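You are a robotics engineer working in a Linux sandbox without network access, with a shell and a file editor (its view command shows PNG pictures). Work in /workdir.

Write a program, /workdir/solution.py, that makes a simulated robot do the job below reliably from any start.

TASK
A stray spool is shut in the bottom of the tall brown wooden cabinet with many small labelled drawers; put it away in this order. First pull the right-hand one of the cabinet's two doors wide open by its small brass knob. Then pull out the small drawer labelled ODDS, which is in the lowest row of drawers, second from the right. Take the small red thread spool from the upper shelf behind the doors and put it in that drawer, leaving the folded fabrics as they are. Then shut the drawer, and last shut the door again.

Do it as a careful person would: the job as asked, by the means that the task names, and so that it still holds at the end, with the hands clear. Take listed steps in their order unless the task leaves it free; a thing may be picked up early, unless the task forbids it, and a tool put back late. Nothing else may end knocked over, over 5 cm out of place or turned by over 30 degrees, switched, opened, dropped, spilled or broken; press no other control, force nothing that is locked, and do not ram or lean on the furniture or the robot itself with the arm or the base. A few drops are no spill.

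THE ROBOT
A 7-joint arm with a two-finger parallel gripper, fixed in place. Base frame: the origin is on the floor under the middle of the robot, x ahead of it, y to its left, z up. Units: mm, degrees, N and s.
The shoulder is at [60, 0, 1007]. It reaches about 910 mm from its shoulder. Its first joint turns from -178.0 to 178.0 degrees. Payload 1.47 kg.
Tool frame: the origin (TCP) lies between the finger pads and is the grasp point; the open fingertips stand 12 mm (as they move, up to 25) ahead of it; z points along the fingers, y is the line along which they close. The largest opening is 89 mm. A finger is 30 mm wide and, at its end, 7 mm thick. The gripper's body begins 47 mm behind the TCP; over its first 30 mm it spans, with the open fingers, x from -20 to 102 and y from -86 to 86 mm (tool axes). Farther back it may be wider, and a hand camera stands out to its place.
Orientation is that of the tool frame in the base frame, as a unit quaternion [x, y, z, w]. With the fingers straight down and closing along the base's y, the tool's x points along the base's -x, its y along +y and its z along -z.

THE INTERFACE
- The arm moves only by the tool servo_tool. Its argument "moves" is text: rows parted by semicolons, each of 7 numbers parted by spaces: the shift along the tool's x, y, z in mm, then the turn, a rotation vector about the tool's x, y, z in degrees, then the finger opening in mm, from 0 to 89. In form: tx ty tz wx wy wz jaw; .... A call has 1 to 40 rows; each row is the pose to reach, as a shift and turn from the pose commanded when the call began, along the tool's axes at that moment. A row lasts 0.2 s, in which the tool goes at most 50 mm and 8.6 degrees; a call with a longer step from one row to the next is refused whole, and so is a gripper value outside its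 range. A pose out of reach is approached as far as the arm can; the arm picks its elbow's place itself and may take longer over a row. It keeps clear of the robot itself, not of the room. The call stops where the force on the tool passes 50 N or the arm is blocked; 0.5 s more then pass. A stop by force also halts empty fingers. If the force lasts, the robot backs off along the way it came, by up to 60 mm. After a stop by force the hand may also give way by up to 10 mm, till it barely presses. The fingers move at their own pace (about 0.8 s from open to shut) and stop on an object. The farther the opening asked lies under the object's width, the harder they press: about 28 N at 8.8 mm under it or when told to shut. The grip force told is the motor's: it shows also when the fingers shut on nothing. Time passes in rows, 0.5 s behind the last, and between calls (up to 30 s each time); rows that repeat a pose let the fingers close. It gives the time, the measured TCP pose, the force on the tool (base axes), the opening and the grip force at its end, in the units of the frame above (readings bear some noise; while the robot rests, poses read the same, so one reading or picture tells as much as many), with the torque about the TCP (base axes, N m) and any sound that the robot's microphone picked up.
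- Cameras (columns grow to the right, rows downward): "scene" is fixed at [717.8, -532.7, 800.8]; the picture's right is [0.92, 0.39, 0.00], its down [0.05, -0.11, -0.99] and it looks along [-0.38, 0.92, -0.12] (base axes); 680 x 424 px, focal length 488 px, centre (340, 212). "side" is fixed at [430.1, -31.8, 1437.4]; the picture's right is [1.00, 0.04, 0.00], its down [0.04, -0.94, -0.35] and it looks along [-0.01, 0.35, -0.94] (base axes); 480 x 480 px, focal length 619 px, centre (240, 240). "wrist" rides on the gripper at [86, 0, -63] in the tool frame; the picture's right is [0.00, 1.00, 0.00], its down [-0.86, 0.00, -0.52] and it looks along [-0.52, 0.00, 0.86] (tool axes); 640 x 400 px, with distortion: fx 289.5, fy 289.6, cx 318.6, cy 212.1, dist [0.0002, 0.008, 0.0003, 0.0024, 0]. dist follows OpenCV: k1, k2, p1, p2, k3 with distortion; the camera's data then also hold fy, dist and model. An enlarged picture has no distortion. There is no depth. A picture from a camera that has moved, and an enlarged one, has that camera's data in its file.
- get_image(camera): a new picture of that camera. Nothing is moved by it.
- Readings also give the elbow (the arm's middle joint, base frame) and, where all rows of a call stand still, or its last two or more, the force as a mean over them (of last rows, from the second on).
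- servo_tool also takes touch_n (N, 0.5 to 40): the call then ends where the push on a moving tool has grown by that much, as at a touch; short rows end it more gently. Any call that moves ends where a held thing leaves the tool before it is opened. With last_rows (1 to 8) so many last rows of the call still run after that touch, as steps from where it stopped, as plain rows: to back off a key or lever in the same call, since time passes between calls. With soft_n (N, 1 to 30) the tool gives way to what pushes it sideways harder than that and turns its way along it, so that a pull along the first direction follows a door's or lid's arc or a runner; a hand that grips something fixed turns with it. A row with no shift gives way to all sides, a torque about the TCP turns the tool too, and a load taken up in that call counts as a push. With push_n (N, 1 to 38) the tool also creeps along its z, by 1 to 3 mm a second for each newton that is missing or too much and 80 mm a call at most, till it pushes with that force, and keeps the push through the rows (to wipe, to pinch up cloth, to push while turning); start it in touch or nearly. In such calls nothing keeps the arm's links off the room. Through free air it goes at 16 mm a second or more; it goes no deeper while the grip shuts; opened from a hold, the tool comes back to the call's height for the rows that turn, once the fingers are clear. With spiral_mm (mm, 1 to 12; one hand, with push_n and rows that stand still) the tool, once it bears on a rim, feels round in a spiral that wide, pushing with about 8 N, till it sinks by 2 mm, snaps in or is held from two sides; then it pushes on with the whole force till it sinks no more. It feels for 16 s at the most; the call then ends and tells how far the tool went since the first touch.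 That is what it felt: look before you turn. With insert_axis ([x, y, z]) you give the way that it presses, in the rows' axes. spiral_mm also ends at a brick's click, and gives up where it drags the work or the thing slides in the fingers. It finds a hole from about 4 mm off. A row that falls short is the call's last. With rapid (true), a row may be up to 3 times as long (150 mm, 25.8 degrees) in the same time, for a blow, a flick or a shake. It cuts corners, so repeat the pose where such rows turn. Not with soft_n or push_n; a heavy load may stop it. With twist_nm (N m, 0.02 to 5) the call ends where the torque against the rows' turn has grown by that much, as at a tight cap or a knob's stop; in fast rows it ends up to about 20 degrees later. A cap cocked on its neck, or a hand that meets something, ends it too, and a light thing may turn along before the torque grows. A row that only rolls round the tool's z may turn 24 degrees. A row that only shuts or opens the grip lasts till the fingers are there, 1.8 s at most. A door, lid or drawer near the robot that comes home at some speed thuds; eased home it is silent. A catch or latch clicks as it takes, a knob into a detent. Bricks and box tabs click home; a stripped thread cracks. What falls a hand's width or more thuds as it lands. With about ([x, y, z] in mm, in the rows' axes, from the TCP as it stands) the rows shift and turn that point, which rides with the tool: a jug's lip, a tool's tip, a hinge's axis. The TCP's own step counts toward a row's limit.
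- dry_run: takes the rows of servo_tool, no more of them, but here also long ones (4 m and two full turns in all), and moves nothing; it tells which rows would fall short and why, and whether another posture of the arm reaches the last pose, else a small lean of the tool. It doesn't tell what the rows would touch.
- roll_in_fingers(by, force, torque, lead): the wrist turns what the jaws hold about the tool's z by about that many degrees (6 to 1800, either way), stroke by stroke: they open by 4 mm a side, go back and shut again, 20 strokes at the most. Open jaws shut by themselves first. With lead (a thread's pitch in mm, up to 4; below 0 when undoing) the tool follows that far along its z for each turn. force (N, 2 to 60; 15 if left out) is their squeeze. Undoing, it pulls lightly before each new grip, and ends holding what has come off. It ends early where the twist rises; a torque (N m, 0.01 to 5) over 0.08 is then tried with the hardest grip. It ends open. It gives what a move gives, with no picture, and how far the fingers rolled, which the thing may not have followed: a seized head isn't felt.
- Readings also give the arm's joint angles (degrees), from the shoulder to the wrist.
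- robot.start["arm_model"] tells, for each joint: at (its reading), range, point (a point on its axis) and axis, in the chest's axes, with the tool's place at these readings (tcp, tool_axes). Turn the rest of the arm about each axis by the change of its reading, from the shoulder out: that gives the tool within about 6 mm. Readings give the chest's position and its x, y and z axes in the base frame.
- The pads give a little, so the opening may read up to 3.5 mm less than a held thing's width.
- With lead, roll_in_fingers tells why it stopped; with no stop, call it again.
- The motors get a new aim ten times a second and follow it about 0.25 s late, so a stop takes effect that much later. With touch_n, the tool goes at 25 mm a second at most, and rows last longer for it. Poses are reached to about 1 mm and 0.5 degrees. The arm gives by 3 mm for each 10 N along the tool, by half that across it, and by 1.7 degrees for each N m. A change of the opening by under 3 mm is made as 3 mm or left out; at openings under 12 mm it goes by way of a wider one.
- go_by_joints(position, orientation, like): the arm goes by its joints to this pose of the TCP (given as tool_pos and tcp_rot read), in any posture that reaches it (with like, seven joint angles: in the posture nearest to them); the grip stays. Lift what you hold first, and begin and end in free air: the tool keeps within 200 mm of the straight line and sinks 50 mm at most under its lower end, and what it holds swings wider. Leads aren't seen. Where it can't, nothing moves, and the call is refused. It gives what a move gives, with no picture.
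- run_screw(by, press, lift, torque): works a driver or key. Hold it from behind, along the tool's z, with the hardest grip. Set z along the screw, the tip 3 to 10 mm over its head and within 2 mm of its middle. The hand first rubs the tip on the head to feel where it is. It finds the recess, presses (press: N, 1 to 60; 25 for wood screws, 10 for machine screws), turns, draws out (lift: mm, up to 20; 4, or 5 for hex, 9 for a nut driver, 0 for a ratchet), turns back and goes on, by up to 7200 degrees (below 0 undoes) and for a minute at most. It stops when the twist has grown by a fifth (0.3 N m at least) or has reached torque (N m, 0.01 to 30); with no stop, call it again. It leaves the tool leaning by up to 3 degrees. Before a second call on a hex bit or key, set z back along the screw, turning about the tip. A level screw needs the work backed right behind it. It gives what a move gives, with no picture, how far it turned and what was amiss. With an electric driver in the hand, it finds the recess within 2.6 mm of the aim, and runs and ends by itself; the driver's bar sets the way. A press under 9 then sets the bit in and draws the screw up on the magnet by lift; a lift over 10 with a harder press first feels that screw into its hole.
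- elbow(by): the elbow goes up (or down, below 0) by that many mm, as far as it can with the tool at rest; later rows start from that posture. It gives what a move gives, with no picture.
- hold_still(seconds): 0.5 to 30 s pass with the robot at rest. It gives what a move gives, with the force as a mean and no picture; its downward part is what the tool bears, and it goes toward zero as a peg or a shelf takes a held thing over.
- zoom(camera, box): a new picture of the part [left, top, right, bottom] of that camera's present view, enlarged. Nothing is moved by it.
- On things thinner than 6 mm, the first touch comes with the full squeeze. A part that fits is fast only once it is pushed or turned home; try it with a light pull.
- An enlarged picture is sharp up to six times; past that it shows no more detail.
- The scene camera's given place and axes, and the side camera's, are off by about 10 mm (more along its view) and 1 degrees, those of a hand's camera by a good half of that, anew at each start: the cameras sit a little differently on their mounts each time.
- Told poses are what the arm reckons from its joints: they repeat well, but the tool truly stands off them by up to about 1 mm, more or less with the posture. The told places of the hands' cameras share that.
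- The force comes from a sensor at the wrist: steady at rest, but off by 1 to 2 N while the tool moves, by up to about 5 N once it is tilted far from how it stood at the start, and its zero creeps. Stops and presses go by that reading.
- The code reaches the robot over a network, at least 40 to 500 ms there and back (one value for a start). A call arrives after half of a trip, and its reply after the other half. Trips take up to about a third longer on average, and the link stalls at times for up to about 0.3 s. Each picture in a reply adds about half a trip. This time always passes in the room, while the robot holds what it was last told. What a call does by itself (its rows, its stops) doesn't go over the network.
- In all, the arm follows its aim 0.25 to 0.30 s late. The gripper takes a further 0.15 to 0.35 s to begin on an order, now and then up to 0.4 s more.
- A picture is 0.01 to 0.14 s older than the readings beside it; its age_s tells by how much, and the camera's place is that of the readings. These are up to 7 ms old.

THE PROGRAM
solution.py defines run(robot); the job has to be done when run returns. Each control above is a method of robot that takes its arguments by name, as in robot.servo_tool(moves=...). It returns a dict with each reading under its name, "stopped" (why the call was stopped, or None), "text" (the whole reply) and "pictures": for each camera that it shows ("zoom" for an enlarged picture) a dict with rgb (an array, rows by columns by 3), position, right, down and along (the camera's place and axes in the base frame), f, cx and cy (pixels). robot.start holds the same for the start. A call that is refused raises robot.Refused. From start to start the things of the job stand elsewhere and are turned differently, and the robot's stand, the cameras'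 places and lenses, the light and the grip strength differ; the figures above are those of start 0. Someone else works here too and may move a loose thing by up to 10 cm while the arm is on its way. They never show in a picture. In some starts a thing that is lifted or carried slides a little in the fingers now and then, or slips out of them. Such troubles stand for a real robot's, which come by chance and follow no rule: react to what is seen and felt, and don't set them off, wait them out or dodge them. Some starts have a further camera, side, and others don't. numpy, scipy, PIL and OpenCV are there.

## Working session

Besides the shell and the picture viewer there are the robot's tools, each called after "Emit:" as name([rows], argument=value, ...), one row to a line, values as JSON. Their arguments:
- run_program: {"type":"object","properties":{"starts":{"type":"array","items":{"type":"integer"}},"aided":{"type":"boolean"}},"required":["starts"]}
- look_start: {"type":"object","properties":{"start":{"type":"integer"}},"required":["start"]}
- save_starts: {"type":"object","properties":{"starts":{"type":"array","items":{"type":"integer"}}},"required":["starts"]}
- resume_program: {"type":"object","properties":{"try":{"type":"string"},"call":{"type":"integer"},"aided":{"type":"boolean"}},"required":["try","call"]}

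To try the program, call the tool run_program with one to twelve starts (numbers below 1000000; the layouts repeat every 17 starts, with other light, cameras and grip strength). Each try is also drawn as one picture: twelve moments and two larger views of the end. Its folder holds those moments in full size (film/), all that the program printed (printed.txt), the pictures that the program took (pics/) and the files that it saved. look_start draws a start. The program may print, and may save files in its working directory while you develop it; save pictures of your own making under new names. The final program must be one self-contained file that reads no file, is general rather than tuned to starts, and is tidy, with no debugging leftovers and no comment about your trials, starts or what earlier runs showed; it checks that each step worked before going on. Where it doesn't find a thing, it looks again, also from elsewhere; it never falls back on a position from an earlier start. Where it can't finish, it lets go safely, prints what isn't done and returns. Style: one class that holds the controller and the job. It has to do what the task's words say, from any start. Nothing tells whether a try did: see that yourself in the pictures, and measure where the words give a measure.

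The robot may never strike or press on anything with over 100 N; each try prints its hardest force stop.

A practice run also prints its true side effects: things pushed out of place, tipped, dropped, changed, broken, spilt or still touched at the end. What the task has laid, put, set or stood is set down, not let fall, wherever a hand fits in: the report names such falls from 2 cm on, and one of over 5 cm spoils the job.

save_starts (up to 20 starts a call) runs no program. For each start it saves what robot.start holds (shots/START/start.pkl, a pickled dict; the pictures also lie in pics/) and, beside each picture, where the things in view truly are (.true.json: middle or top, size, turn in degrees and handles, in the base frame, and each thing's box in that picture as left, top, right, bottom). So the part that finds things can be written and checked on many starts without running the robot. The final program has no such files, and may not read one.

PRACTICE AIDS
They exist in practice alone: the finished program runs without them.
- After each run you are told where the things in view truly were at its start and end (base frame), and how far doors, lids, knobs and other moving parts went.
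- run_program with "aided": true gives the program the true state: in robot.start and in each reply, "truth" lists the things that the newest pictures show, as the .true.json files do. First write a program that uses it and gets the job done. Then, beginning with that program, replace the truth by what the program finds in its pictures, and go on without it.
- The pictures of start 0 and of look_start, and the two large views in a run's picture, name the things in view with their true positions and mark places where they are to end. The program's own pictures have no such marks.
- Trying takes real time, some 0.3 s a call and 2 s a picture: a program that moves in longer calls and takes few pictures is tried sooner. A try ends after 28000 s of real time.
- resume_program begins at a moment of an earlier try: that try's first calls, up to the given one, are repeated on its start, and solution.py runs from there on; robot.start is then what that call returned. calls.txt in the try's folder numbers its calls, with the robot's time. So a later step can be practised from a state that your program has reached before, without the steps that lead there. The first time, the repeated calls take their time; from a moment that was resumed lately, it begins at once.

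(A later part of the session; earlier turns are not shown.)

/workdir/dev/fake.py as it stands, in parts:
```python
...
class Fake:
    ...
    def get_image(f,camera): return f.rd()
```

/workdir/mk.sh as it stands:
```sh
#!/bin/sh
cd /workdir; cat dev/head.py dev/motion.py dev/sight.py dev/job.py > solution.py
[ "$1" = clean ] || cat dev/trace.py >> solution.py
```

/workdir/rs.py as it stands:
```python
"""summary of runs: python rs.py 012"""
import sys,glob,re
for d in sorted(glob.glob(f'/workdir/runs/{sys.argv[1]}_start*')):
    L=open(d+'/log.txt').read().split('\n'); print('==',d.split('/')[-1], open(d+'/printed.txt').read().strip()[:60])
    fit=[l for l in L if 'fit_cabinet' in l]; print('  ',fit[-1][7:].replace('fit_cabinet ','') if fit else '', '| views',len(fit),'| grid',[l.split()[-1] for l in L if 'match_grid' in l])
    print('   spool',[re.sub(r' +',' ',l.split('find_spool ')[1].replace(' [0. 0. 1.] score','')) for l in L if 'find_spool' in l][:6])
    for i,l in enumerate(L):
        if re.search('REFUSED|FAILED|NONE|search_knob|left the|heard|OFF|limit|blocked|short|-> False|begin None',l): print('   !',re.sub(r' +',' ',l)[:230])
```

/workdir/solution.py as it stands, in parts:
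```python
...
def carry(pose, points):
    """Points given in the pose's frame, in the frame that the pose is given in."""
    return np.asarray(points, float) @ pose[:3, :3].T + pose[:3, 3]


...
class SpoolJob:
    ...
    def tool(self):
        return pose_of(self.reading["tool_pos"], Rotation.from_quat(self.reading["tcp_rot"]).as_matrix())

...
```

```bash
cd /workdir && python rs.py 016; grep -n "" runs/016_start10/log.txt | sed -n '30,120p' | cut -c1-230
```

```text
== 016_start10 Stopped, as the spool is neither on the shelf nor in the dra
   22 0.20 mount [-3.1 -2.3 -1.   0.3 -0.5 -0.1] cab [470.92, 471.07, -45.4] | views 5 | grid ['15.5', '6.7']
   spool ['[115.6 61. 402. ] 0.91', '[115. 60.4 402. ] 0.93', '[115.2 61. 402. ] 0.92', 'None', 'None', 'None']
   !  5.0 joints OFF w 50.0 [ 40.6 -156. 898.2] from [47.0, -1.0, 2.0, 128.0, -6.0, 46.0, -134.0] like [32.0, -2.0, 16.0, 136.0, -11.0, 32.0, -139.0] got [46.0, -2.0, 1.0, 136.0, -11.0, 33.0, -139.0] 
   !  14.6 joints OFF w 50.0 [ -48.6 -182.9 858.6] from [12.0, -3.0, 44.0, 148.0, -44.0, 17.0, -111.0] like [23.0, -1.0, 39.0, 143.0, -51.0, 26.0, -96.0] got [14.0, -2.0, 48.0, 144.0, -50.0, 26.0, -96.0] 
   !  15.8 joints OFF w 50.0 [ -58.7 -172. 875.5] from [14.0, -2.0, 48.0, 144.0, -50.0, 26.0, -96.0] like [26.0, -0.0, 40.0, 139.0, -55.0, 35.0, -82.0] got [16.0, -0.0, 50.0, 139.0, -56.0, 34.0, -82.0] 
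   !  17.1 joints OFF w 50.0 [ -70. -160. 900.6] from [16.0, -0.0, 50.0, 139.0, -56.0, 34.0, -82.0] like [30.0, 1.0, 40.0, 135.0, -60.0, 43.0, -69.0] got [18.0, 1.0, 52.0, 135.0, -60.0, 43.0, -69.0] 
   !  128.2 joints OFF w 0.0 [ 128.6 -197.9 352.6] from [7.0, 102.0, 30.0, 89.0, 13.0, -26.0, 106.0] like [9.0, 99.0, 15.0, 98.0, 12.0, -22.0, 111.0] got [7.0, 100.0, 23.0, 94.0, 16.0, -24.0, 105.0] the held thing left the tool; the co
   !  128.2 hop FAILED pos [ 128.6 -197.9 352.6] h22 p72 F [ 1.6 -2. -1. ] w 0.0 q [7, 100, 23, 94, 16, -24, 105] gap 89 the held thing left the tool; the commanded pose is now the ['heard: thud']
   !  128.2 travel FAILED
   !  128.2 begin None pos [ 128.6 -197.9 352.6] h22 p72 F [ 1.6 -2. -1. ] w 0.0 q [7, 100, 23, 94, 16, -24, 105] gap 89 the held thing left the tool; the commanded pose is now the ['heard: thud'] fk 0.6
   !  178.2 spool_in_drawer -> False
   !  257.7 spool_in_drawer -> False
== 016_start12 The spool is in the drawer ODDS; the drawer and the door are
   21 0.25 mount [ 1.8  6.6 -6.9  0.5  0.  -0. ] cab [434.12, 506.67, -44.73] | views 5 | grid ['10.3', '5.7']
   spool ['[129.4 42.4 402. ] 0.92', '[129.4 42.2 402. ] 0.93', '[129.4 42.4 402. ] 0.92']
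   !  234.6 lead_knob -> False
   !  244.8 search_knob -> None
== 016_start14 The spool is in the drawer ODDS; the drawer and the door are
   22 0.29 mount [ 1.   2.8 -6.6  0.5  0.4 -0. ] cab [506.0, 436.31, -45.11] | views 5 | grid ['13.7', '5.4']
   spool ['[142.6 62. 402. ] 0.88', '[142.4 59.6 402. ] 0.91', '[142.6 61.4 402. ] 0.88', '[140.4 38.6 402. ] 0.90', '[140.4 37.4 402. ] 0.91', '[140.4 38. 402. ] 0.90']
   !  149.2 take_spool -> False
   !  215.8 joints OFF w 41.6 [ 363.6 -243.7 807.1] from [4.0, 18.0, 12.0, 135.0, 40.0, -6.0, 121.0] like [2.0, 20.0, 8.0, 135.0, 54.0, -10.0, 105.0] got [1.0, 19.0, 8.0, 138.0, 40.0, -10.0, 118.0] 
   !  233.4 joints OFF w 50.4 [ 182.6 -164.8 851.1] from [19.0, 21.0, 20.0, 111.0, 142.0, -28.0, 35.0] like [24.0, 14.0, 7.0, 122.0, 143.0, -15.0, 27.0] got [20.0, 14.0, 13.0, 123.0, 135.0, -15.0, 36.0] 
== 016_start15 The spool is in the drawer ODDS; the drawer and the door are
   25 0.81 mount [-0.5 -5.8 -7.1 -0.4 -0.1  0.1] cab [435.26, 506.23, -44.84] | views 5 | grid ['18.2', '7.0']
   spool ['[147. 55.4 402. ] 0.90', '[147.4 53.6 402. ] 0.93', '[147. 54.8 402. ] 0.90', '[ 91. 78. 402.] 0.89', '[ 91. 78.6 402. ] 0.93', '[ 91. 78. 402.] 0.91']
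   !  123.0 take_spool -> False
== 016_start16 The spool is in the drawer ODDS; the drawer and the door are
   23 0.25 mount [ 0.   0.7  7.2 -1.   0.1 -0.1] cab [505.16, 435.35, -44.91] | views 5 | grid ['19.8', '6.3']
   spool ['[124. 41.6 402. ] 0.93', '[124. 40.6 402. ] 0.91', '[124. 41. 402.] 0.91']
   !  7.0 joints OFF w 50.0 [ -86.1 -167.7 912.8] from [68.0, -10.0, -7.0, 145.0, -42.0, 25.0, -91.0] like [72.0, -7.0, -17.0, 144.0, -58.0, 18.0, -87.0] got [63.0, -6.0, -8.0, 144.0, -57.0, 17.0, -88.0] 
   !  8.1 joints OFF w 50.0 [ -62.3 -152. 907.9] from [63.0, -6.0, -8.0, 144.0, -57.0, 17.0, -88.0] like [70.0, -4.0, -22.0, 142.0, -73.0, 10.0, -84.0] got [58.0, -4.0, -11.0, 143.0, -72.0, 9.0, -85.0] 
   !  9.2 joints OFF w 50.0 [ -37.7 -151.5 894.9] from [58.0, -4.0, -11.0, 143.0, -72.0, 9.0, -85.0] like [67.0, -1.0, -26.0, 141.0, -88.0, 2.0, -81.0] got [55.0, -1.0, -14.0, 141.0, -88.0, 2.0, -80.0] 
   !  10.4 joints OFF w 50.0 [ -10.7 -167.2 875.3] from [55.0, -1.0, -14.0, 141.0, -88.0, 2.0, -80.0] like [65.0, 2.0, -30.0, 140.0, -102.0, -5.0, -79.0] got [51.0, 2.0, -16.0, 140.0, -102.0, -5.0, -80.0] 
   !  14.9 joints OFF w 50.0 [ -33.6 -120. 888.2] from [67.0, 3.0, -30.0, 139.0, -106.0, -1.0, -72.0] like [60.0, 0.0, -15.0, 140.0, -91.0, 12.0, -72.0] got [71.0, 0.0, -26.0, 140.0, -92.0, 12.0, -72.0] 
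   !  16.1 joints OFF w 50.0 [ -52.9 -128.1 897.7] from [71.0, 0.0, -26.0, 140.0, -92.0, 12.0, -72.0] like [61.0, -2.0, -7.0, 141.0, -77.0, 25.0, -72.0] got [75.0, -2.0, -21.0, 141.0, -78.0, 25.0, -72.0] 
   !  76.6 joints OFF w 50.5 [ 487.3 -169.7 786.4] from [-24.0, 49.0, 24.0, 103.0, 8.0, 3.0, 81.0] like [-27.0, 44.0, 26.0, 112.0, 4.0, -11.0, 95.0] got [-27.0, 44.0, 28.0, 112.0, 14.0, -12.0, 86.0] 
   !  129.2 joints OFF w 29.5 [ 471.9 -445.8 674.4] from [-3.0, 56.0, -11.0, 127.0, 38.0, -12.0, 126.0] like [-2.0, 42.0, -12.0, 132.0, 30.0, -17.0, 130.0] got [-4.0, 42.0, -8.0, 131.0, 37.0, -18.0, 122.0] 
   !  137.8 glide pos [121.1 -77.2 786.5] h0 p62 F [-0.1 0.2 0.1] w 0.0 q [13, 26, 19, 131, 14, -2, 149] gap 38 stopped in row 6: the held thing left the tool; the commande 
   !  148.9 joints OFF w 41.5 [ 370.1 -190. 843.4] from [-7.0, 17.0, 13.0, 134.0, 52.0, -1.0, 111.0] like [-5.0, 21.0, 19.0, 127.0, 64.0, -10.0, 103.0] got [-4.0, 20.0, 17.0, 129.0, 55.0, -10.0, 112.0] 
   !  186.2 glide pos [120.7 -35.8 736.2] h-0 p36 F [ 0.1 -1.8 0.1] w 20.0 q [34, 37, -3, 116, 155, 30, 16] gap 24 stopped in row 16: the force on the tool changed by as much ['heard: thud']
== 016_start4 The spool is in the drawer ODDS; the drawer and the door are
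   24 0.35 mount [-1.3 -4.9 11.5  0.5 -0.7 -0.5] cab [504.81, 435.84, -45.04] | views 5 | grid ['13.1', '4.8']
   spool ['[136. 42.6 402. ] 0.88', '[135.4 43. 402. ] 0.93', '[135.4 42.6 402. ] 0.90']
   !  105.3 joints OFF w 30.8 [-352.8 -285.9 626.5] from [34.0, 77.0, 36.0, 98.0, 151.0, -0.0, 25.0] like [31.0, 75.0, 49.0, 102.0, 156.0, -13.0, 16.0] got [30.0, 76.0, 52.0, 103.0, 147.0, -13.0, 25.0] 
== 016_start8 The spool is in the drawer ODDS; the drawer and the door are
   23 0.23 mount [-1.4 -3.2  3.7 -0.1  1.   0.2] cab [434.27, 505.28, -44.62] | views 5 | grid ['14.3', '5.8']
   spool ['[130.4 74.4 402. ] 0.89', '[130.4 75. 402. ] 0.79', '[130.4 74.8 402. ] 0.84', '[140. 51.4 402. ] 0.89', '[140.6 48.4 402. ] 0.90', '[140. 50. 402.] 0.86']
   !  140.3 joints OFF w 50.5 [166. -1. 459.2] from [-3.0, 102.0, 42.0, 89.0, -5.0, -23.0, 104.0] like [2.0, 102.0, 38.0, 77.0, -12.0, -11.0, 111.0] got [2.0, 102.0, 40.0, 78.0, -4.0, -11.0, 103.0] 
   !  160.7 take_spool -> False
   !  201.6 joints OFF w 29.4 [ 514.6 -459.3 520.6] from [35.0, 95.0, -22.0, 112.0, 9.0, -17.0, 147.0] like [40.0, 88.0, -38.0, 122.0, 9.0, -16.0, 152.0] got [40.0, 88.0, -36.0, 122.0, 17.0, -16.0, 144.0] 
   !  203.3 joints OFF w 29.4 [ 596.4 -487.4 678.9] from [40.0, 88.0, -36.0, 122.0, 17.0, -16.0, 144.0] like [45.0, 81.0, -52.0, 131.0, 15.0, -15.0, 149.0] got [44.0, 79.0, -50.0, 131.0, 24.0, -16.0, 140.0] 
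   !  205.0 joints OFF w 29.4 [ 624.5 -541.1 832.3] from [44.0, 79.0, -50.0, 131.0, 24.0, -16.0, 140.0] like [50.0, 73.0, -67.0, 140.0, 22.0, -15.0, 146.0] got [49.0, 72.0, -64.0, 139.0, 32.0, -15.0, 137.0] 
   !  206.5 joints OFF w 29.4 [ 602.7 -623.7 952.5] from [49.0, 72.0, -64.0, 139.0, 32.0, -15.0, 137.0] like [54.0, 66.0, -81.0, 150.0, 28.0, -14.0, 144.0] got [54.0, 64.0, -79.0, 149.0, 38.0, -15.0, 134.0] 
   !  208.9 joints OFF w 29.4 [ 544.4 -720.9 1016.9] from [54.0, 64.0, -79.0, 149.0, 38.0, -15.0, 134.0] like [59.0, 58.0, -95.0, 159.0, 35.0, -13.0, 141.0] got [58.0, 58.0, -93.0, 158.0, 45.0, -14.0, 133.0] 
   !  210.4 joints OFF w 29.4 [ 457.2 -814.5 1016.4] from [58.0, 58.0, -93.0, 158.0, 45.0, -14.0, 133.0] like [63.0, 51.0, -110.0, 168.0, 41.0, -13.0, 138.0] got [64.0, 50.0, -108.0, 167.0, 51.0, -13.0, 130.0] 
30:  68.2 glide pos [ 390.8 -248.2  609.9] h96 p55 F [-0.1  0.4  0.5] w 50.4 q [-26, 71, 28, 77, -11, 67, 38] gap 67  
31:  68.2 knob_state door 96.0 score 0.096 (believed 96.0)
32:  68.2 work_knob -> None
33:  85.0 begin 0 pos [119.5 -80.3 767.9] h-0 p35 F [-0.   0.1  1.1] w 50.4 q [-29, 91, 75, 136, 23, -64, 83] gap 83   fk 0.4
34:  85.0 knob_state drawer 0.0 score 0.111 (believed 0.0)
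35:  87.6 glide pos [120.2 -51.8 748.4] h0 p35 F [0.3 0.3 1. ] w 50.4 q [-25, 92, 74, 129, 22, -60, 82] gap 56  
36:  89.6 glide pos [119.9 -35.4 736.4] h0 p35 F [ 0.1 -0.1  1.3] w 50.4 q [-22, 94, 73, 125, 22, -59, 82] gap 43  
37:  91.5 glide pos [119.9 -35.4 736.5] h0 p35 F [ 0.  -0.1  1.5] w 20.2 q [-22, 93, 73, 125, 22, -58, 82] gap 37  
38:  93.6 glide pos [ 120.5 -103.9  736.5] h0 p35 F [ 1.2 -0.3  1. ] w 20.2 q [-32, 94, 70, 140, 16, -64, 84] gap 88  
39:  95.7 glide pos [ 121.1 -173.4  736.4] h0 p35 F [3.6 0.9 1.1] w 20.2 q [-42, 95, 65, 152, 11, -68, 83] gap 61  
40:  95.7 lead_knob -> True
41:  97.5 glide pos [ 120.1 -172.7  736.4] h0 p35 F [-0.   0.3  1.1] w 49.7 q [-42, 95, 65, 152, 11, -69, 83] gap 46  
42:  99.0 glide pos [ 120.6 -218.3  768. ] h0 p35 F [0.1 0.  1. ] w 49.7 q [-49, 91, 67, 163, 13, -71, 83] gap 60  
43:  99.0 knob_state drawer 137.88 score 0.103 (believed 138.0)
44:  99.0 work_knob -> None
45: 104.7 begin 0 pos [ 134.6 -124.7  565.5] h0 p45 F [0.3 0.3 0.7] w 49.7 q [-14, 90, 41, 123, 0, -54, 112] gap 26   fk 0.7
46: 104.7 find_spool [115.6  61.  402. ] [0. 0. 1.] score 0.91
47: 113.1 glide pos [122.3 -16.5 455.7] h5 p50 F [0.1 0.2 0.4] w 55.4 q [6, 104, 41, 81, 10, -31, 108] gap 16  
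48: 113.1 begin 249 pos [122.3 -16.5 455.7] h5 p50 F [0.1 0.2 0.4] w 55.4 q [6, 104, 41, 81, 10, -31, 108] gap 16   fk 0.9
49: 113.1 find_spool [115.   60.4 402. ] [0. 0. 1.] score 0.93
50: 113.1 find_spool [115.2  61.  402. ] [0. 0. 1.] score 0.92
51: 115.3 glide pos [118.4  23.5 437.1] h6 p50 F [0.2 0.4 0.6] w 55.4 q [16, 109, 41, 63, 13, -22, 109] gap 21  
52: 118.2 glide pos [115.8  51.2 424.8] h6 p50 F [0.1 0.1 0.6] w 55.4 q [26, 114, 37, 43, 18, -12, 112] gap 12  
53: 120.2 glide pos [116.   51.  424.6] h5 p50 F [ 0.3 -0.1  0.6] w 31.0 q [26, 114, 37, 43, 18, -12, 112] gap 12  
54: 121.7 glide pos [117.   45.5 434.6] h6 p50 F [0.1 0.3 0.4] w 31.0 q [22, 111, 38, 52, 17, -16, 110] gap 8  
55: 123.7 glide pos [122.3 -16.3 456.1] h5 p50 F [0.4 0.6 0.5] w 31.0 q [6, 104, 42, 81, 10, -31, 106] gap 16  
56: 123.7 take_spool -> True
57: 128.2 joints OFF w 0.0 [ 128.6 -197.9  352.6] from [7.0, 102.0, 30.0, 89.0, 13.0, -26.0, 106.0] like [9.0, 99.0, 15.0, 98.0, 12.0, -22.0, 111.0] got [7.0, 100.0, 23.0, 94.0, 16.0, -24.0, 105.0] the held thing left the tool; th
58: 128.2 hop FAILED pos [ 128.6 -197.9  352.6] h22 p72 F [ 1.6 -2.  -1. ] w 0.0 q [7, 100, 23, 94, 16, -24, 105] gap 89 the held thing left the tool; the commanded pose is now the  ['heard: thud']
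59: 128.2 travel FAILED
60: 128.2 begin None pos [ 128.6 -197.9  352.6] h22 p72 F [ 1.6 -2.  -1. ] w 0.0 q [7, 100, 23, 94, 16, -24, 105] gap 89 the held thing left the tool; the commanded pose is now the  ['heard: thud'] fk 0.6
61: 131.3 glide pos [ 125.9 -194.3  354.6] h21 p71 F [-0.1 -0.1  0.5] w 41.8 q [7, 100, 24, 94, 16, -24, 105] gap 90  
62: 131.3 set_spool_down -> None
63: 146.8 glide pos [  89.9 -109.9  879.9] h-31 p75 F [ 0.5 -0.2  0.1] w 49.7 q [9, 42, 56, 92, 128, -60, 66] gap 25  
64: 146.8 begin 0 pos [  89.9 -109.9  879.9] h-31 p75 F [ 0.5 -0.2  0.1] w 49.7 q [9, 42, 56, 92, 128, -60, 66] gap 25   fk 0.3
65: 154.9 begin 0 pos [ 149.6 -109.9  879.9] h30 p75 F [ 0.4 -0.1  0.3] w 49.7 q [-12, 56, 75, 86, 127, -64, -8] gap 30   fk 0.2
66: 165.4 begin 9 pos [ 119.8 -130.1  839.5] h0 p60 F [-0.1 -0.2  0.2] w 49.7 q [-25, 52, 84, 127, 90, -48, -115] gap 41   fk 0.4
67: 178.2 begin 0 pos [120.5 -99.8 850. ] h0 p80 F [ 0.1 -0.1  0.1] w 49.7 q [-28, 35, 69, 120, -46, 44, -157] gap 33   fk 0.4
68: 178.2 spool_in_drawer -> False
69: 191.8 begin 0 pos [ 135.5 -124.9  565. ] h-0 p45 F [-0.   0.1  0.4] w 49.7 q [61, 84, -32, 118, -15, -67, -143] gap 26   fk 0.5
70: 191.8 find_spool None
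71: 196.3 begin 0 pos [ 100.3 -109.5  540. ] h-20 p40 F [0.1 0.1 0.8] w 49.7 q [74, 87, -23, 114, 19, -56, -141] gap 45   fk 0.6
72: 196.3 find_spool None
73: 209.7 begin 0 pos [ 170.4 -109.9  540. ] h20 p40 F [-0.1  0.6  0.8] w 49.7 q [-6, 72, 27, 103, 127, 25, -13] gap 28   fk 0.4
74: 209.7 find_spool None
75: 213.6 begin 0 pos [135.3 -89.3 499.5] h0 p35 F [-0.   0.4  0.8] w 49.7 q [2, 80, 24, 103, 160, 44, -27] gap 29   fk 0.4
76: 213.6 find_spool None
77: 226.8 begin 0 pos [  90.5 -110.2  879.1] h-30 p75 F [0.2 0.1 0.1] w 49.7 q [27, 32, 26, 90, 151, -51, 50] gap 26   fk 0.5
78: 234.7 begin 0 pos [ 149.7 -109.5  880.3] h29 p75 F [ 0.1 -0.3  0.6] w 49.7 q [-2, 44, 52, 84, 150, -56, -23] gap 30   fk 0.5
79: 243.5 begin 9 pos [ 119.3 -129.5  839.8] h-0 p60 F [ 0.1 -0.1  0.8] w 49.7 q [-20, 35, 73, 126, 102, -32, -118] gap 40   fk 0.5
80: 257.7 begin 0 pos [120.8 -99.8 849.6] h1 p80 F [0.4 0.3 0. ] w 49.7 q [-30, 38, 71, 120, -50, 47, -155] gap 34   fk 0.5
81: 257.7 spool_in_drawer -> False
```

View /workdir/runs/016_start10/film.png

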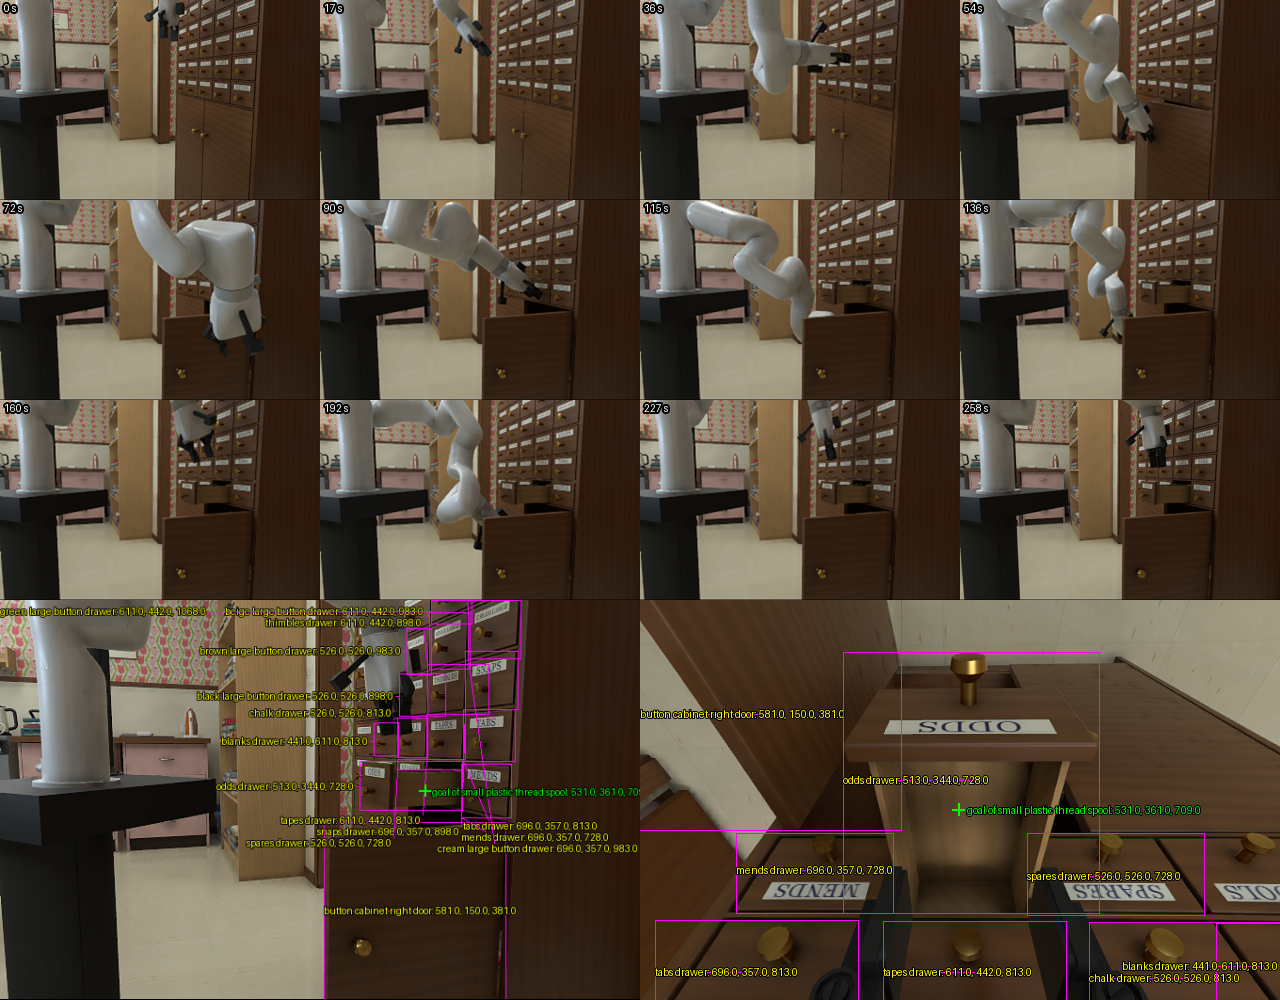

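```bash
cd /workdir && awk 'NR>=88 && NR<=106' runs/016_start10/calls.txt | cut -c1-260; echo; for d in runs/01[0-6]_start*; do echo $d; grep -n -B4 "take_spool -> True" $d/log.txt | grep "glide" | sed -n '2p' | cut -c1-130;  grep "left the" $d/log.txt | head -1 | cut -c1-150; done 2>/dev/null
```

```text
88 127.0 s go_by_joints
89 128.2 s go_by_joints
90 131.3 s servo_tool
91 133.2 s go_by_joints
92 134.4 s go_by_joints
93 135.7 s go_by_joints
94 137.7 s go_by_joints
95 138.9 s go_by_joints
96 140.2 s go_by_joints
97 141.3 s go_by_joints
98 143.3 s go_by_joints
99 144.5 s go_by_joints
100 146.8 s servo_tool
101 147.0 s get_image
102 148.9 s go_by_joints
103 150.1 s go_by_joints
104 151.4 s go_by_joints
105 152.6 s go_by_joints
106 153.7 s go_by_joints

runs/010_start0
48-  85.8 glide pos [113.   48.1 416. ] h-15 p25 F [-0.4  0.2 -0.1] w 29.5 q [40, 114, -9, 36, -166, 34, 1] gap 20  
  98.6 glide pos [118.7 -75.5 783.4] h0 p62 F [-0.2  0.1  0.3] w 0.0 q [32, 36, -13, 102, -131, -24, -65] gap 36 stopped in row 6: the held thing left
runs/010_start13
48-  91.8 glide pos [109.5  51.6 416.7] h-15 p30 F [0.2 0.1 0.3] w 29.5 q [12, 106, -30, 64, -162, 40, 29] gap 33  
runs/010_start2
48-  93.4 glide pos [110.1  39.2 419.6] h-15 p45 F [ 0.3 -0.7  0.1] w 30.8 q [-59, 113, -16, 52, -11, -31, -155] gap 38  
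runs/010_start5
runs/010_start6
52-  81.1 glide pos [128.7  32.  416.3] h-0 p25 F [-0.2  0.5 -0.3] w 30.8 q [37, 112, -34, 52, -136, 34, 15] gap 32  
runs/010_start9
48-  73.3 glide pos [131.6  31.2 416.2] h15 p25 F [ 0.3 -0.  -0.3] w 29.7 q [27, 110, -12, 44, -165, 38, 5] gap 28  
runs/011_start13
50-  90.3 glide pos [111.5  52.8 419. ] h-15 p45 F [ 0.1 -0.2 -0.2] w 29.5 q [-5, 111, -19, 60, -2, -34, -154] gap 18  
runs/012_start1
50-  84.8 glide pos [148.3  51.  430.1] h15 p50 F [-0.9 -0.5  1. ] w 29.9 q [14, 115, 42, 39, 4, 3, 104] gap 19  
runs/012_start11
55-  92.1 glide pos [ 80.5  44.8 420.8] h15 p50 F [-0.2  0.1  0.4] w 29.5 q [16, 116, 42, 40, 7, 2, 101] gap 26  
runs/012_start3
53-  92.5 glide pos [110.7  33.6 423.9] h-5 p50 F [-0.2  0.2  0.1] w 30.0 q [11, 106, 25, 66, -7, -26, 144] gap 24  
runs/012_start5
63- 114.6 glide pos [144.5  29.2 425. ] h-5 p50 F [0.6 0.3 1. ] w 30.8 q [16, 115, 36, 41, 14, -10, 116] gap 35  
runs/012_start7
48-  87.7 glide pos [129.9  33.8 421.4] h5 p50 F [ 0.1 -0.6  0.2] w 30.8 q [5, 108, 33, 69, -11, -21, 129] gap 25  
runs/013_start5
runs/014_start5
runs/015_start5
runs/016_start10
53- 120.2 glide pos [116.   51.  424.6] h5 p50 F [ 0.3 -0.1  0.6] w 31.0 q [26, 114, 37, 43, 18, -12, 112] gap 12  
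 128.2 joints OFF w 0.0 [ 128.6 -197.9  352.6] from [7.0, 102.0, 30.0, 89.0, 13.0, -26.0, 106.0] like [9.0, 99.0, 15.0, 98.0, 12.0, -22.0, 111.0] got 
runs/016_start12
49- 116.8 glide pos [128.2  32.3 423.7] h-5 p50 F [-0.4 -2.   0.2] w 30.8 q [39, 109, 15, 52, 17, -23, 150] gap 24  
runs/016_start14
64- 172.8 glide pos [139.5  27.8 424.7] h-5 p50 F [ 0.8 -0.1 -0.1] w 30.8 q [21, 111, 22, 50, 0, -18, 147] gap 35  
runs/016_start15
62- 153.7 glide pos [ 94.7  64.6 420. ] h15 p30 F [-0.2 -0.2  0.1] w 30.0 q [46, 116, -11, 29, 153, 29, 28] gap -1  
runs/016_start16
56- 116.2 glide pos [122.9  30.7 424.2] h-5 p50 F [-0.1 -0.1  0.1] w 30.8 q [22, 111, 29, 50, 13, -18, 130] gap 32  
 137.8 glide pos [121.1 -77.2 786.5] h0 p62 F [-0.1  0.2  0.1] w 0.0 q [13, 26, 19, 131, 14, -2, 149] gap 38 stopped in row 6: the held thing left the
runs/016_start4
49-  94.3 glide pos [136.5  31.1 418.1] h5 p37 F [-0.   0.3 -0.1] w 30.8 q [41, 107, -18, 45, 153, 31, 35] gap 8  
runs/016_start8
65- 186.9 glide pos [139.4  39.4 423.6] h-5 p50 F [ 0.1 -0.1  0.1] w 30.7 q [38, 110, 14, 49, 16, -20, 151] gap 22  
```

```bash
cd /workdir && grep -A14 "take_spool -> True" runs/016_start16/log.txt | cut -c1-220; echo; grep -A40 "spool_in_drawer" runs/016_start12/log.txt | cut -c1-220
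```

```text
 119.4 take_spool -> True
 129.2 joints OFF w 29.5 [ 471.9 -445.8  674.4] from [-3.0, 56.0, -11.0, 127.0, 38.0, -12.0, 126.0] like [-2.0, 42.0, -12.0, 132.0, 30.0, -17.0, 130.0] got [-4.0, 42.0, -8.0, 131.0, 37.0, -18.0, 122.0]  
 135.7 begin 1 pos [119.9 -78.8 857.1] h-0 p62 F [-0.8  0.6  0.6] w 29.5 q [12, 14, 20, 131, 14, 8, 152] gap 43   fk 0.3
 137.8 glide pos [121.1 -77.2 786.5] h0 p62 F [-0.1  0.2  0.1] w 0.0 q [13, 26, 19, 131, 14, -2, 149] gap 38 stopped in row 6: the held thing left the tool; the commande 
 140.8 glide pos [120.4 -76.5 786.5] h-0 p62 F [-0.1  0.3  0.2] w 41.5 q [14, 26, 19, 131, 15, -2, 149] gap 37  
 142.9 glide pos [119.  -76.1 856.6] h0 p62 F [-0.2  0.1  0.1] w 41.5 q [15, 15, 18, 131, 16, 8, 151] gap 41  
 142.9 set_spool_down -> None
 148.9 joints OFF w 41.5 [ 370.1 -190.   843.4] from [-7.0, 17.0, 13.0, 134.0, 52.0, -1.0, 111.0] like [-5.0, 21.0, 19.0, 127.0, 64.0, -10.0, 103.0] got [-4.0, 20.0, 17.0, 129.0, 55.0, -10.0, 112.0]  
 159.8 glide pos [  90.1 -109.5  879.8] h-29 p75 F [-0.3  0.1  0. ] w 49.5 q [8, 38, 46, 90, 137, -55, 53] gap 26  
 159.8 begin 0 pos [  90.1 -109.5  879.8] h-29 p75 F [-0.3  0.1  0. ] w 49.5 q [8, 38, 46, 90, 137, -55, 53] gap 26   fk 0.4
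 159.8 spool_in_drawer -> True
 170.0 begin 0 pos [ 119.9 -218.1  768. ] h0 p35 F [0.2 0.4 0.1] w 49.5 q [29, 12, -9, 154, 148, 43, 11] gap 94   fk 0.5
 170.0 knob_state drawer 137.16 score 0.095 (believed 138.0)
 171.6 glide pos [ 119.4 -189.8  748. ] h-0 p35 F [-0.1  0.   0.4] w 49.5 q [30, 19, -8, 148, 152, 44, 10] gap 62  
 173.4 glide pos [ 120.6 -173.1  736. ] h-0 p35 F [0.1 0.2 0.2] w 49.5 q [31, 23, -7, 145, 153, 45, 10] gap 46  

 164.4 spool_in_drawer -> True
 174.7 begin 1 pos [ 119.6 -210.1  777.8] h0 p45 F [-0.2 -2.5  0.5] w 50.4 q [-28, 69, 72, 161, 32, -70, 106] gap 72   fk 0.7
 174.7 knob_state drawer 137.88 score 0.087 (believed 138.0)
 176.4 glide pos [ 120.4 -185.5  752.1] h-0 p45 F [-0.2 -2.8  0.3] w 50.4 q [-24, 72, 67, 155, 28, -69, 106] gap 62  
 178.5 glide pos [ 121.  -171.6  737.9] h-0 p45 F [-0.2 -2.6  0.5] w 50.4 q [-22, 75, 65, 151, 26, -68, 105] gap 45  
 180.4 glide pos [ 120.5 -171.7  737.9] h0 p45 F [-2.6 -2.   0.3] w 19.9 q [-22, 75, 65, 151, 26, -68, 105] gap 35  
 183.3 glide pos [ 120.6 -111.1  737.8] h-0 p45 F [ 0.8 -2.6  0.3] w 19.9 q [-16, 74, 66, 139, 32, -62, 102] gap -14  
 185.4 glide pos [120.9 -49.6 738.1] h-0 p45 F [ 2.  -3.4  0.4] w 19.9 q [-8, 72, 65, 126, 37, -54, 99] gap -15  
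 187.7 glide pos [121.  -37.2 738. ] h-0 p45 F [ 3.1 -3.4  0.3] w 19.9 q [-7, 72, 65, 123, 38, -53, 98] gap 27  
 191.1 glide pos [121.1 -34.7 738. ] h-0 p45 F [ 1.  -3.2  0.4] w 19.9 q [-6, 72, 65, 122, 39, -53, 98] gap 25 stopped in row 14: the force on the tool changed by as much  
 191.1 lead_knob -> True
 193.6 glide pos [120.6 -34.7 738.3] h-0 p45 F [-0.2 -2.8  0.3] w 50.4 q [-6, 72, 65, 122, 39, -53, 98] gap 28  
 195.1 glide pos [120.3 -73.6 776.9] h0 p45 F [-0.2 -3.   0.4] w 50.4 q [-13, 67, 70, 133, 42, -55, 99] gap 67  
 195.1 knob_state drawer 0.0 score 0.089 (believed 0.0)
 195.1 work_knob -> None
 208.4 begin 2 pos [ 391.1 -250.6  608.4] h96 p55 F [-1.6 -1.3  1.3] w 50.4 q [-26, 66, 29, 89, -10, 60, 40] gap 67   fk 0.5
 208.4 knob_state door 96.0 score 0.073 (believed 96.0)
 210.2 glide pos [ 370.1 -253.5  579. ] h96 p55 F [-1.  -1.4  1.6] w 50.4 q [-25, 68, 28, 91, -10, 55, 40] gap 45  
 212.1 glide pos [ 358.4 -254.7  563. ] h96 p55 F [-0.9 -1.3  1.1] w 50.4 q [-24, 70, 27, 92, -10, 53, 40] gap 33  
 214.2 glide pos [ 358.4 -254.9  563.1] h96 p55 F [-0.9 -2.2  1.7] w 23.6 q [-24, 70, 27, 92, -10, 53, 40] gap 29  
 216.2 glide pos [ 289.6 -261.5  563.3] h81 p55 F [-0.6  0.6  1.3] w 23.6 q [-29, 65, 30, 113, -5, 32, 51] gap -30  
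 218.3 glide pos [ 220.6 -249.1  563.2] h65 p55 F [1.5 1.3 1.4] w 23.6 q [-29, 65, 33, 127, 2, 10, 59] gap -30  
 220.4 glide pos [ 158.4 -219.7  563.2] h49 p55 F [ 2.2 -0.1  1. ] w 23.6 q [-25, 71, 38, 134, 10, -11, 67] gap -28  
 222.6 glide pos [ 105.7 -174.9  563.3] h34 p55 F [ 3.  -1.1  1.1] w 23.6 q [-16, 80, 45, 132, 18, -32, 77] gap -28  
 224.7 glide pos [  66.4 -117.5  563.2] h18 p55 F [ 4.2 -1.8  1.7] w 23.6 q [-3, 88, 50, 121, 25, -46, 88] gap -27  
 226.8 glide pos [ 43.9 -51.3 563.2] h3 p55 F [ 4.2 -2.6  0.8] w 23.6 q [11, 93, 55, 102, 36, -52, 94] gap -27  
 229.1 glide pos [ 41.7 -39.  563.1] h1 p55 F [ 2.5 -2.8  3.2] w 23.6 q [14, 94, 56, 98, 38, -52, 95] gap 24  
 234.6 glide pos [ 40.8 -31.6 563. ] h-1 p55 F [ 4.3 -5.   2.2] w 23.6 q [16, 94, 56, 95, 39, -52, 95] gap 16  
 234.6 lead_knob -> False
 236.7 glide pos [ 40.9 -32.1 563. ] h-1 p55 F [-0.1 -2.3  0.3] w 50.0 q [16, 94, 56, 95, 39, -52, 95] gap 29  
 238.2 glide pos [ 37.6 -61.8 607.7] h-1 p55 F [-0.  -2.3  0. ] w 50.0 q [10, 89, 59, 108, 39, -58, 98] gap 44  
 238.2 knob_state door 0.5 score 0.082 (believed 0.0)
 244.8 begin 0 pos [ 40.3 -83.8 790.5] h0 p72 F [-0.1 -1.1  0.4] w 50.4 q [10, 63, 72, 100, 98, -60, 63] gap 38   fk 0.6
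 244.8 knob_state door 0.5 score 0.075 (believed 0.0)
 244.8 search_knob -> None
 251.7 begin 2 pos [ 41.  -67.  607.9] h1 p55 F [ 0.1 -2.3  0.5] w 50.0 q [10, 86, 57, 111, 39, -56, 100] gap 50   fk 1.0
 251.7 knob_state door 0.5 score 0.081 (believed 0.5)
 253.5 glide pos [ 40.  -46.8 579.7] h0 p55 F [-0.  -1.7  0.6] w 50.0 q [14, 90, 54, 103, 38, -53, 99] gap 44  
 255.4 glide pos [ 40.2 -35.2 563.9] h0 p55 F [-0.4 -2.2  0.5] w 50.0 q [16, 92, 53, 98, 38, -51, 99] gap 31  
 257.3 glide pos [ 41.  -35.2 563.7] h0 p55 F [ 2.  -1.5  0.4] w 23.6 q [16, 92, 53, 98, 38, -51, 99] gap 29  
 259.4 glide pos [ 41.  -35.3 563.7] h-0 p55 F [ 2.7 -2.6  1. ] w 23.6 q [16, 92, 53, 98, 38, -51, 99] gap 30  
```

```bash
cd /workdir && cat > dev/watch.py <<'EOF'


def _watch():
    for name in ('hop', 'glide'):
        def make(f):
            def g(s, *a, **k):
                r = f(s, *a, **k)
                if s.holding is not None:
                    p = s.robot.get_image(camera='wrist')
                    cv2.imwrite('held_%06.1f.png' % p['time_s'], np.asarray(p['pictures']['wrist']['rgb'])[..., ::-1])
                    print('%6.1f' % p['time_s'], 'held', carry(np.linalg.inv(s.cabinet), p['tool_pos']), p['gripper_width'], p['grasp_force'], s.holding['pitch'], s.holding['hold'], file=open('log.txt', 'a'))
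                return r
            return g
        setattr(SpoolJob, name, make(getattr(SpoolJob, name)))
_watch()
EOF
./mk.sh && cat dev/watch.py >> solution.py; cat mont.py
```

```text
import sys,cv2,numpy as np,glob
# usage: mont.py cols width files...
cols=int(sys.argv[1]); w=int(sys.argv[2]); fs=[f for a in sys.argv[3:] for f in sorted(glob.glob(a))]
h=int(w*0.625); out=np.zeros((h*((len(fs)+cols-1)//cols),w*cols,3),np.uint8)
for i,f in enumerate(fs):
    im=cv2.imread(f); k=min(w/im.shape[1],h/im.shape[0]); im=cv2.resize(im,None,fx=k,fy=k,interpolation=cv2.INTER_AREA)[:h,:w]
    cv2.putText(im,f.split('/')[1][:12]+' '+f.split('/')[-1][:-4] if '/' in f else f,(3,12),0,.4,(0,255,255))
    out[(i//cols)*h:(i//cols)*h+im.shape[0],(i%cols)*w:(i%cols)*w+im.shape[1]]=im
cv2.imwrite('v.png',out)
```

Emit:
run_program(starts=[10,16])

```text
start 10: the program crashed; ended at 124 s after 88 calls; force stops 0; side effects: spool red is still touched; picture: runs/017_start10/film.png
truly, at the start (base frame, mm): button cabinet right door middle [583.0, 371.0, 381.0], turned to 0.0 degrees (shut 0.0, open 100.0); odds drawer middle [611.0, 442.0, 728.0], slid to 0.0 (shut 0.0, open 144.0); brown large button drawer middle [526.0, 526.0, 983.0], slid to 0.0 (shut 0.0, open 144.0); black large button drawer middle [526.0, 526.0, 898.0], slid to 0.0 (shut 0.0, open 144.0); yellow large button drawer middle [526.0, 526.0, 1068.0], slid to 0.0 (shut 0.0, open 144.0); purple large button drawer middle [441.0, 611.0, 983.0], slid to 0.0 (shut 0.0, open 144.0); beige large button drawer middle [611.0, 442.0, 983.0], slid to 0.0 (shut 0.0, open 144.0); grey large button drawer middle [441.0, 611.0, 898.0], slid to 0.0 (shut 0.0, open 144.0); thimbles drawer middle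 [611.0, 442.0, 898.0], slid to 0.0 (shut 0.0, open 144.0); chalk drawer middle [526.0, 526.0, 813.0], slid to 0.0 (shut 0.0, open 144.0); orange large button drawer middle [441.0, 611.0, 1068.0], slid to 0.0 (shut 0.0, open 144.0); green large button drawer middle [611.0, 442.0, 1068.0], slid to 0.0 (shut 0.0, open 144.0); blanks drawer middle [441.0, 611.0, 813.0], slid to 0.0 (shut 0.0, open 144.0); tapes drawer middle [611.0, 442.0, 813.0], slid to 0.0 (shut 0.0, open 144.0); spares drawer middle [526.0, 526.0, 728.0], slid to 0.0 (shut 0.0, open 144.0); white small button drawer middle [441.0, 611.0, 1153.0], slid to 0.0 (shut 0.0, open 144.0)
truly, at the end (base frame, mm): button cabinet right door middle [580.0, 151.0, 381.0], turned to 94.9 degrees (shut 0.0, open 100.0); odds drawer middle [513.0, 344.0, 728.0], slid to 137.9 (shut 0.0, open 144.0); small plastic thread spool middle [591.0, 427.0, 411.0], turned -37.0 degrees; inside of the odds drawer top [531.0, 362.0, 709.0], turned -45.0 degrees; carded fat quarter middle [689.0, 492.0, 405.0], turned -45.0 degrees; carded fat quarter middle [689.0, 492.0, 388.0], turned -45.0 degrees; carded fat quarter middle [569.0, 612.0, 405.0], turned -45.0 degrees; carded fat quarter middle [569.0, 612.0, 388.0], turned -45.0 degrees; button cabinet left door middle [370.0, 583.0, 381.0], turned to 0.0 degrees (shut 0.0, open 100.0); spares drawer middle [526.0, 526.0, 728.0], slid to 0.0 (shut 0.0, open 144.0); mends drawer middle [696.0, 357.0, 728.0], slid to 0.0 (shut 0.0, open 144.0); carded fat quarter middle [449.0, 732.0, 405.0], turned -45.0 degrees; carded fat quarter middle [449.0, 732.0, 388.0], turned -45.0 degrees; carded fat quarter middle [676.0, 478.0, 105.0], turned -45.0 degrees; carded fat quarter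 middle [556.0, 598.0, 105.0], turned -45.0 degrees; spools drawer middle [441.0, 611.0, 728.0], slid to 0.0 (shut 0.0, open 144.0)
truly, parts that move: button cabinet right door turns from 0 (shut) to 100 (open) degrees: 0 at the start, 0 to 94.9 on the way, 94.9 at the end; odds drawer slides from 0 (shut) to 144 (open) mm: 0 at the start, 0 to 137.9 on the way, 137.9 at the end; brown large button drawer slides from 0 (shut) to 144 (open) mm: 0 at the start, 0 to 0 on the way, 0 at the end; black large button drawer slides from 0 (shut) to 144 (open) mm: 0 at the start, 0 to 0 on the way, 0 at the end; yellow large button drawer slides from 0 (shut) to 144 (open) mm: 0 at the start, 0 to 0 on the way, 0 at the end; purple large button drawer slides from 0 (shut) to 144 (open) mm: 0 at the start, 0 to 0 on the way, 0 at the end; beige large button drawer slides from 0 (shut) to 144 (open) mm: 0 at the start, 0 to 0 on the way, 0 at the end; grey large button drawer slides from 0 (shut) to 144 (open) mm: 0 at the start, 0 to 0 on the way, 0 at the end
Traceback (most recent call last):
  File "solution.py", line 941, in run
    SpoolJob(robot).run()
    ~~~~~~~~~~~~~~~~~~~^^
  File "solution.py", line 931, in run
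    step()
    ~~~~^^
  File "solution.py", line 891, in move_spool
    if self.take_spool(view, spool):
       ~~~~~~~~~~~~~~~^^^^^^^^^^^^^
  File "solution.py", line 950, in g
    r = f(s, *a, **k); t = fmt(s, r, a, k)
  File "solution.py", line 840, in take_spool
    if self.glide([raised(drawn_back(self.aim, 6), 7)], 5):
       ~~~~~~~~~~^^^^^^^^^^^^^^^^^^^^^^^^^^^^^^^^^^^^^^^^^
  File "solution.py", line 993, in g
    cv2.imwrite('held_%06.1f.png' % p['time_s'], np.asarray(p['pictures']['wrist']['rgb'])[..., ::-1])
                                    ~^^^^^^^^^^
KeyError: 'time_s'

start 16: the program crashed; ended at 116 s after 86 calls; force stops 0; side effects: spool red is still touched; picture: runs/017_start16/film.png
truly, at the start (base frame, mm): button cabinet right door middle [618.0, 335.0, 381.0], turned to 0.0 degrees (shut 0.0, open 100.0); odds drawer middle [646.0, 406.0, 728.0], slid to 0.0 (shut 0.0, open 144.0); white large button drawer middle [392.0, 661.0, 898.0], slid to 0.0 (shut 0.0, open 144.0); bobbins drawer middle [392.0, 661.0, 813.0], slid to 0.0 (shut 0.0, open 144.0); grey large button drawer middle [476.0, 576.0, 898.0], slid to 0.0 (shut 0.0, open 144.0); blue large button drawer middle [392.0, 661.0, 983.0], slid to 0.0 (shut 0.0, open 144.0); blanks drawer middle [476.0, 576.0, 813.0], slid to 0.0 (shut 0.0, open 144.0); purple large button drawer middle [476.0, 576.0, 983.0], slid to 0.0 (shut 0.0, open 144.0)
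truly, at the end (base frame, mm): button cabinet right door middle [617.0, 114.0, 381.0], turned to 95.8 degrees (shut 0.0, open 100.0); odds drawer middle [549.0, 309.0, 728.0], slid to 138.1 (shut 0.0, open 144.0); small plastic thread spool middle [619.0, 375.0, 412.0], turned -124.0 degrees; inside of the odds drawer top [566.0, 326.0, 709.0], turned -45.0 degrees; carded fat quarter middle [697.0, 457.0, 405.0], turned -45.0 degrees; carded fat quarter middle [697.0, 457.0, 388.0], turned -45.0 degrees; carded fat quarter middle [577.0, 577.0, 405.0], turned -45.0 degrees; carded fat quarter middle [577.0, 577.0, 388.0], turned -45.0 degrees; button cabinet left door middle [405.0, 548.0, 381.0], turned to 0.0 degrees (shut 0.0, open 100.0); mends drawer middle [731.0, 321.0, 728.0], slid to 0.0 (shut 0.0, open 144.0); spares drawer middle [561.0, 491.0, 728.0], slid to 0.0 (shut 0.0, open 144.0); carded fat quarter middle [711.0, 443.0, 105.0], turned -45.0 degrees; tapes drawer middle [646.0, 406.0, 813.0], slid to 0.0 (shut 0.0, open 144.0); carded fat quarter middle [591.0, 563.0, 105.0], turned -45.0 degrees; spools drawer middle [476.0, 576.0, 728.0], slid to 0.0 (shut 0.0, open 144.0); carded fat quarter middle [591.0, 563.0, 88.0], turned -45.0 degrees
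truly, parts that move: button cabinet right door turns from 0 (shut) to 100 (open) degrees: 0 at the start, 0 to 95.8 on the way, 95.8 at the end; odds drawer slides from 0 (shut) to 144 (open) mm: 0 at the start, 0 to 138.1 on the way, 138.1 at the end; white large button drawer slides from 0 (shut) to 144 (open) mm: 0 at the start, 0 to 0 on the way, 0 at the end; bobbins drawer slides from 0 (shut) to 144 (open) mm: 0 at the start, 0 to 0 on the way, 0 at the end; grey large button drawer slides from 0 (shut) to 144 (open) mm: 0 at the start, 0 to 0 on the way, 0 at the end; blue large button drawer slides from 0 (shut) to 144 (open) mm: 0 at the start, 0 to 0 on the way, 0 at the end; blanks drawer slides from 0 (shut) to 144 (open) mm: 0 at the start, 0 to 0 on the way, 0 at the end; purple large button drawer slides from 0 (shut) to 144 (open) mm: 0 at the start, 0 to 0 on the way, 0 at the end
Traceback (most recent call last):
  File "solution.py", line 941, in run
    SpoolJob(robot).run()
    ~~~~~~~~~~~~~~~~~~~^^
  File "solution.py", line 931, in run
    step()
    ~~~~^^
  File "solution.py", line 891, in move_spool
    if self.take_spool(view, spool):
       ~~~~~~~~~~~~~~~^^^^^^^^^^^^^
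  File "solution.py", line 950, in g
    r = f(s, *a, **k); t = fmt(s, r, a, k)
  File "solution.py", line 840, in take_spool
    if self.glide([raised(drawn_back(self.aim, 6), 7)], 5):
       ~~~~~~~~~~^^^^^^^^^^^^^^^^^^^^^^^^^^^^^^^^^^^^^^^^^
  File "solution.py", line 993, in g
    cv2.imwrite('held_%06.1f.png' % p['time_s'], np.asarray(p['pictures']['wrist']['rgb'])[..., ::-1])
                                    ~^^^^^^^^^^
KeyError: 'time_s'
```

```bash
cd /workdir && cat > dev/watch.py <<'EOF'


def _watch():
    for name in ('hop', 'glide'):
        def make(f):
            def g(s, *a, **k):
                r = f(s, *a, **k)
                if s.holding is not None:
                    p = s.reading
                    cv2.imwrite('held_%06.1f.png' % p['time_s'], np.asarray(s.robot.get_image(camera='wrist')['pictures']['wrist']['rgb'])[..., ::-1])
                    print('%6.1f' % p['time_s'], 'held', carry(np.linalg.inv(s.cabinet), p['tool_pos']), p['gripper_width'], p['grasp_force'], s.holding['pitch'], s.holding['hold'], 'down in tool', -s.tool()[2, :3].round(2) * 10, file=open('log.txt', 'a'))
                return r
            return g
        setattr(SpoolJob, name, make(getattr(SpoolJob, name)))
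_watch()
EOF
./mk.sh && cat dev/watch.py >> solution.py
```

```text
(no output)
```

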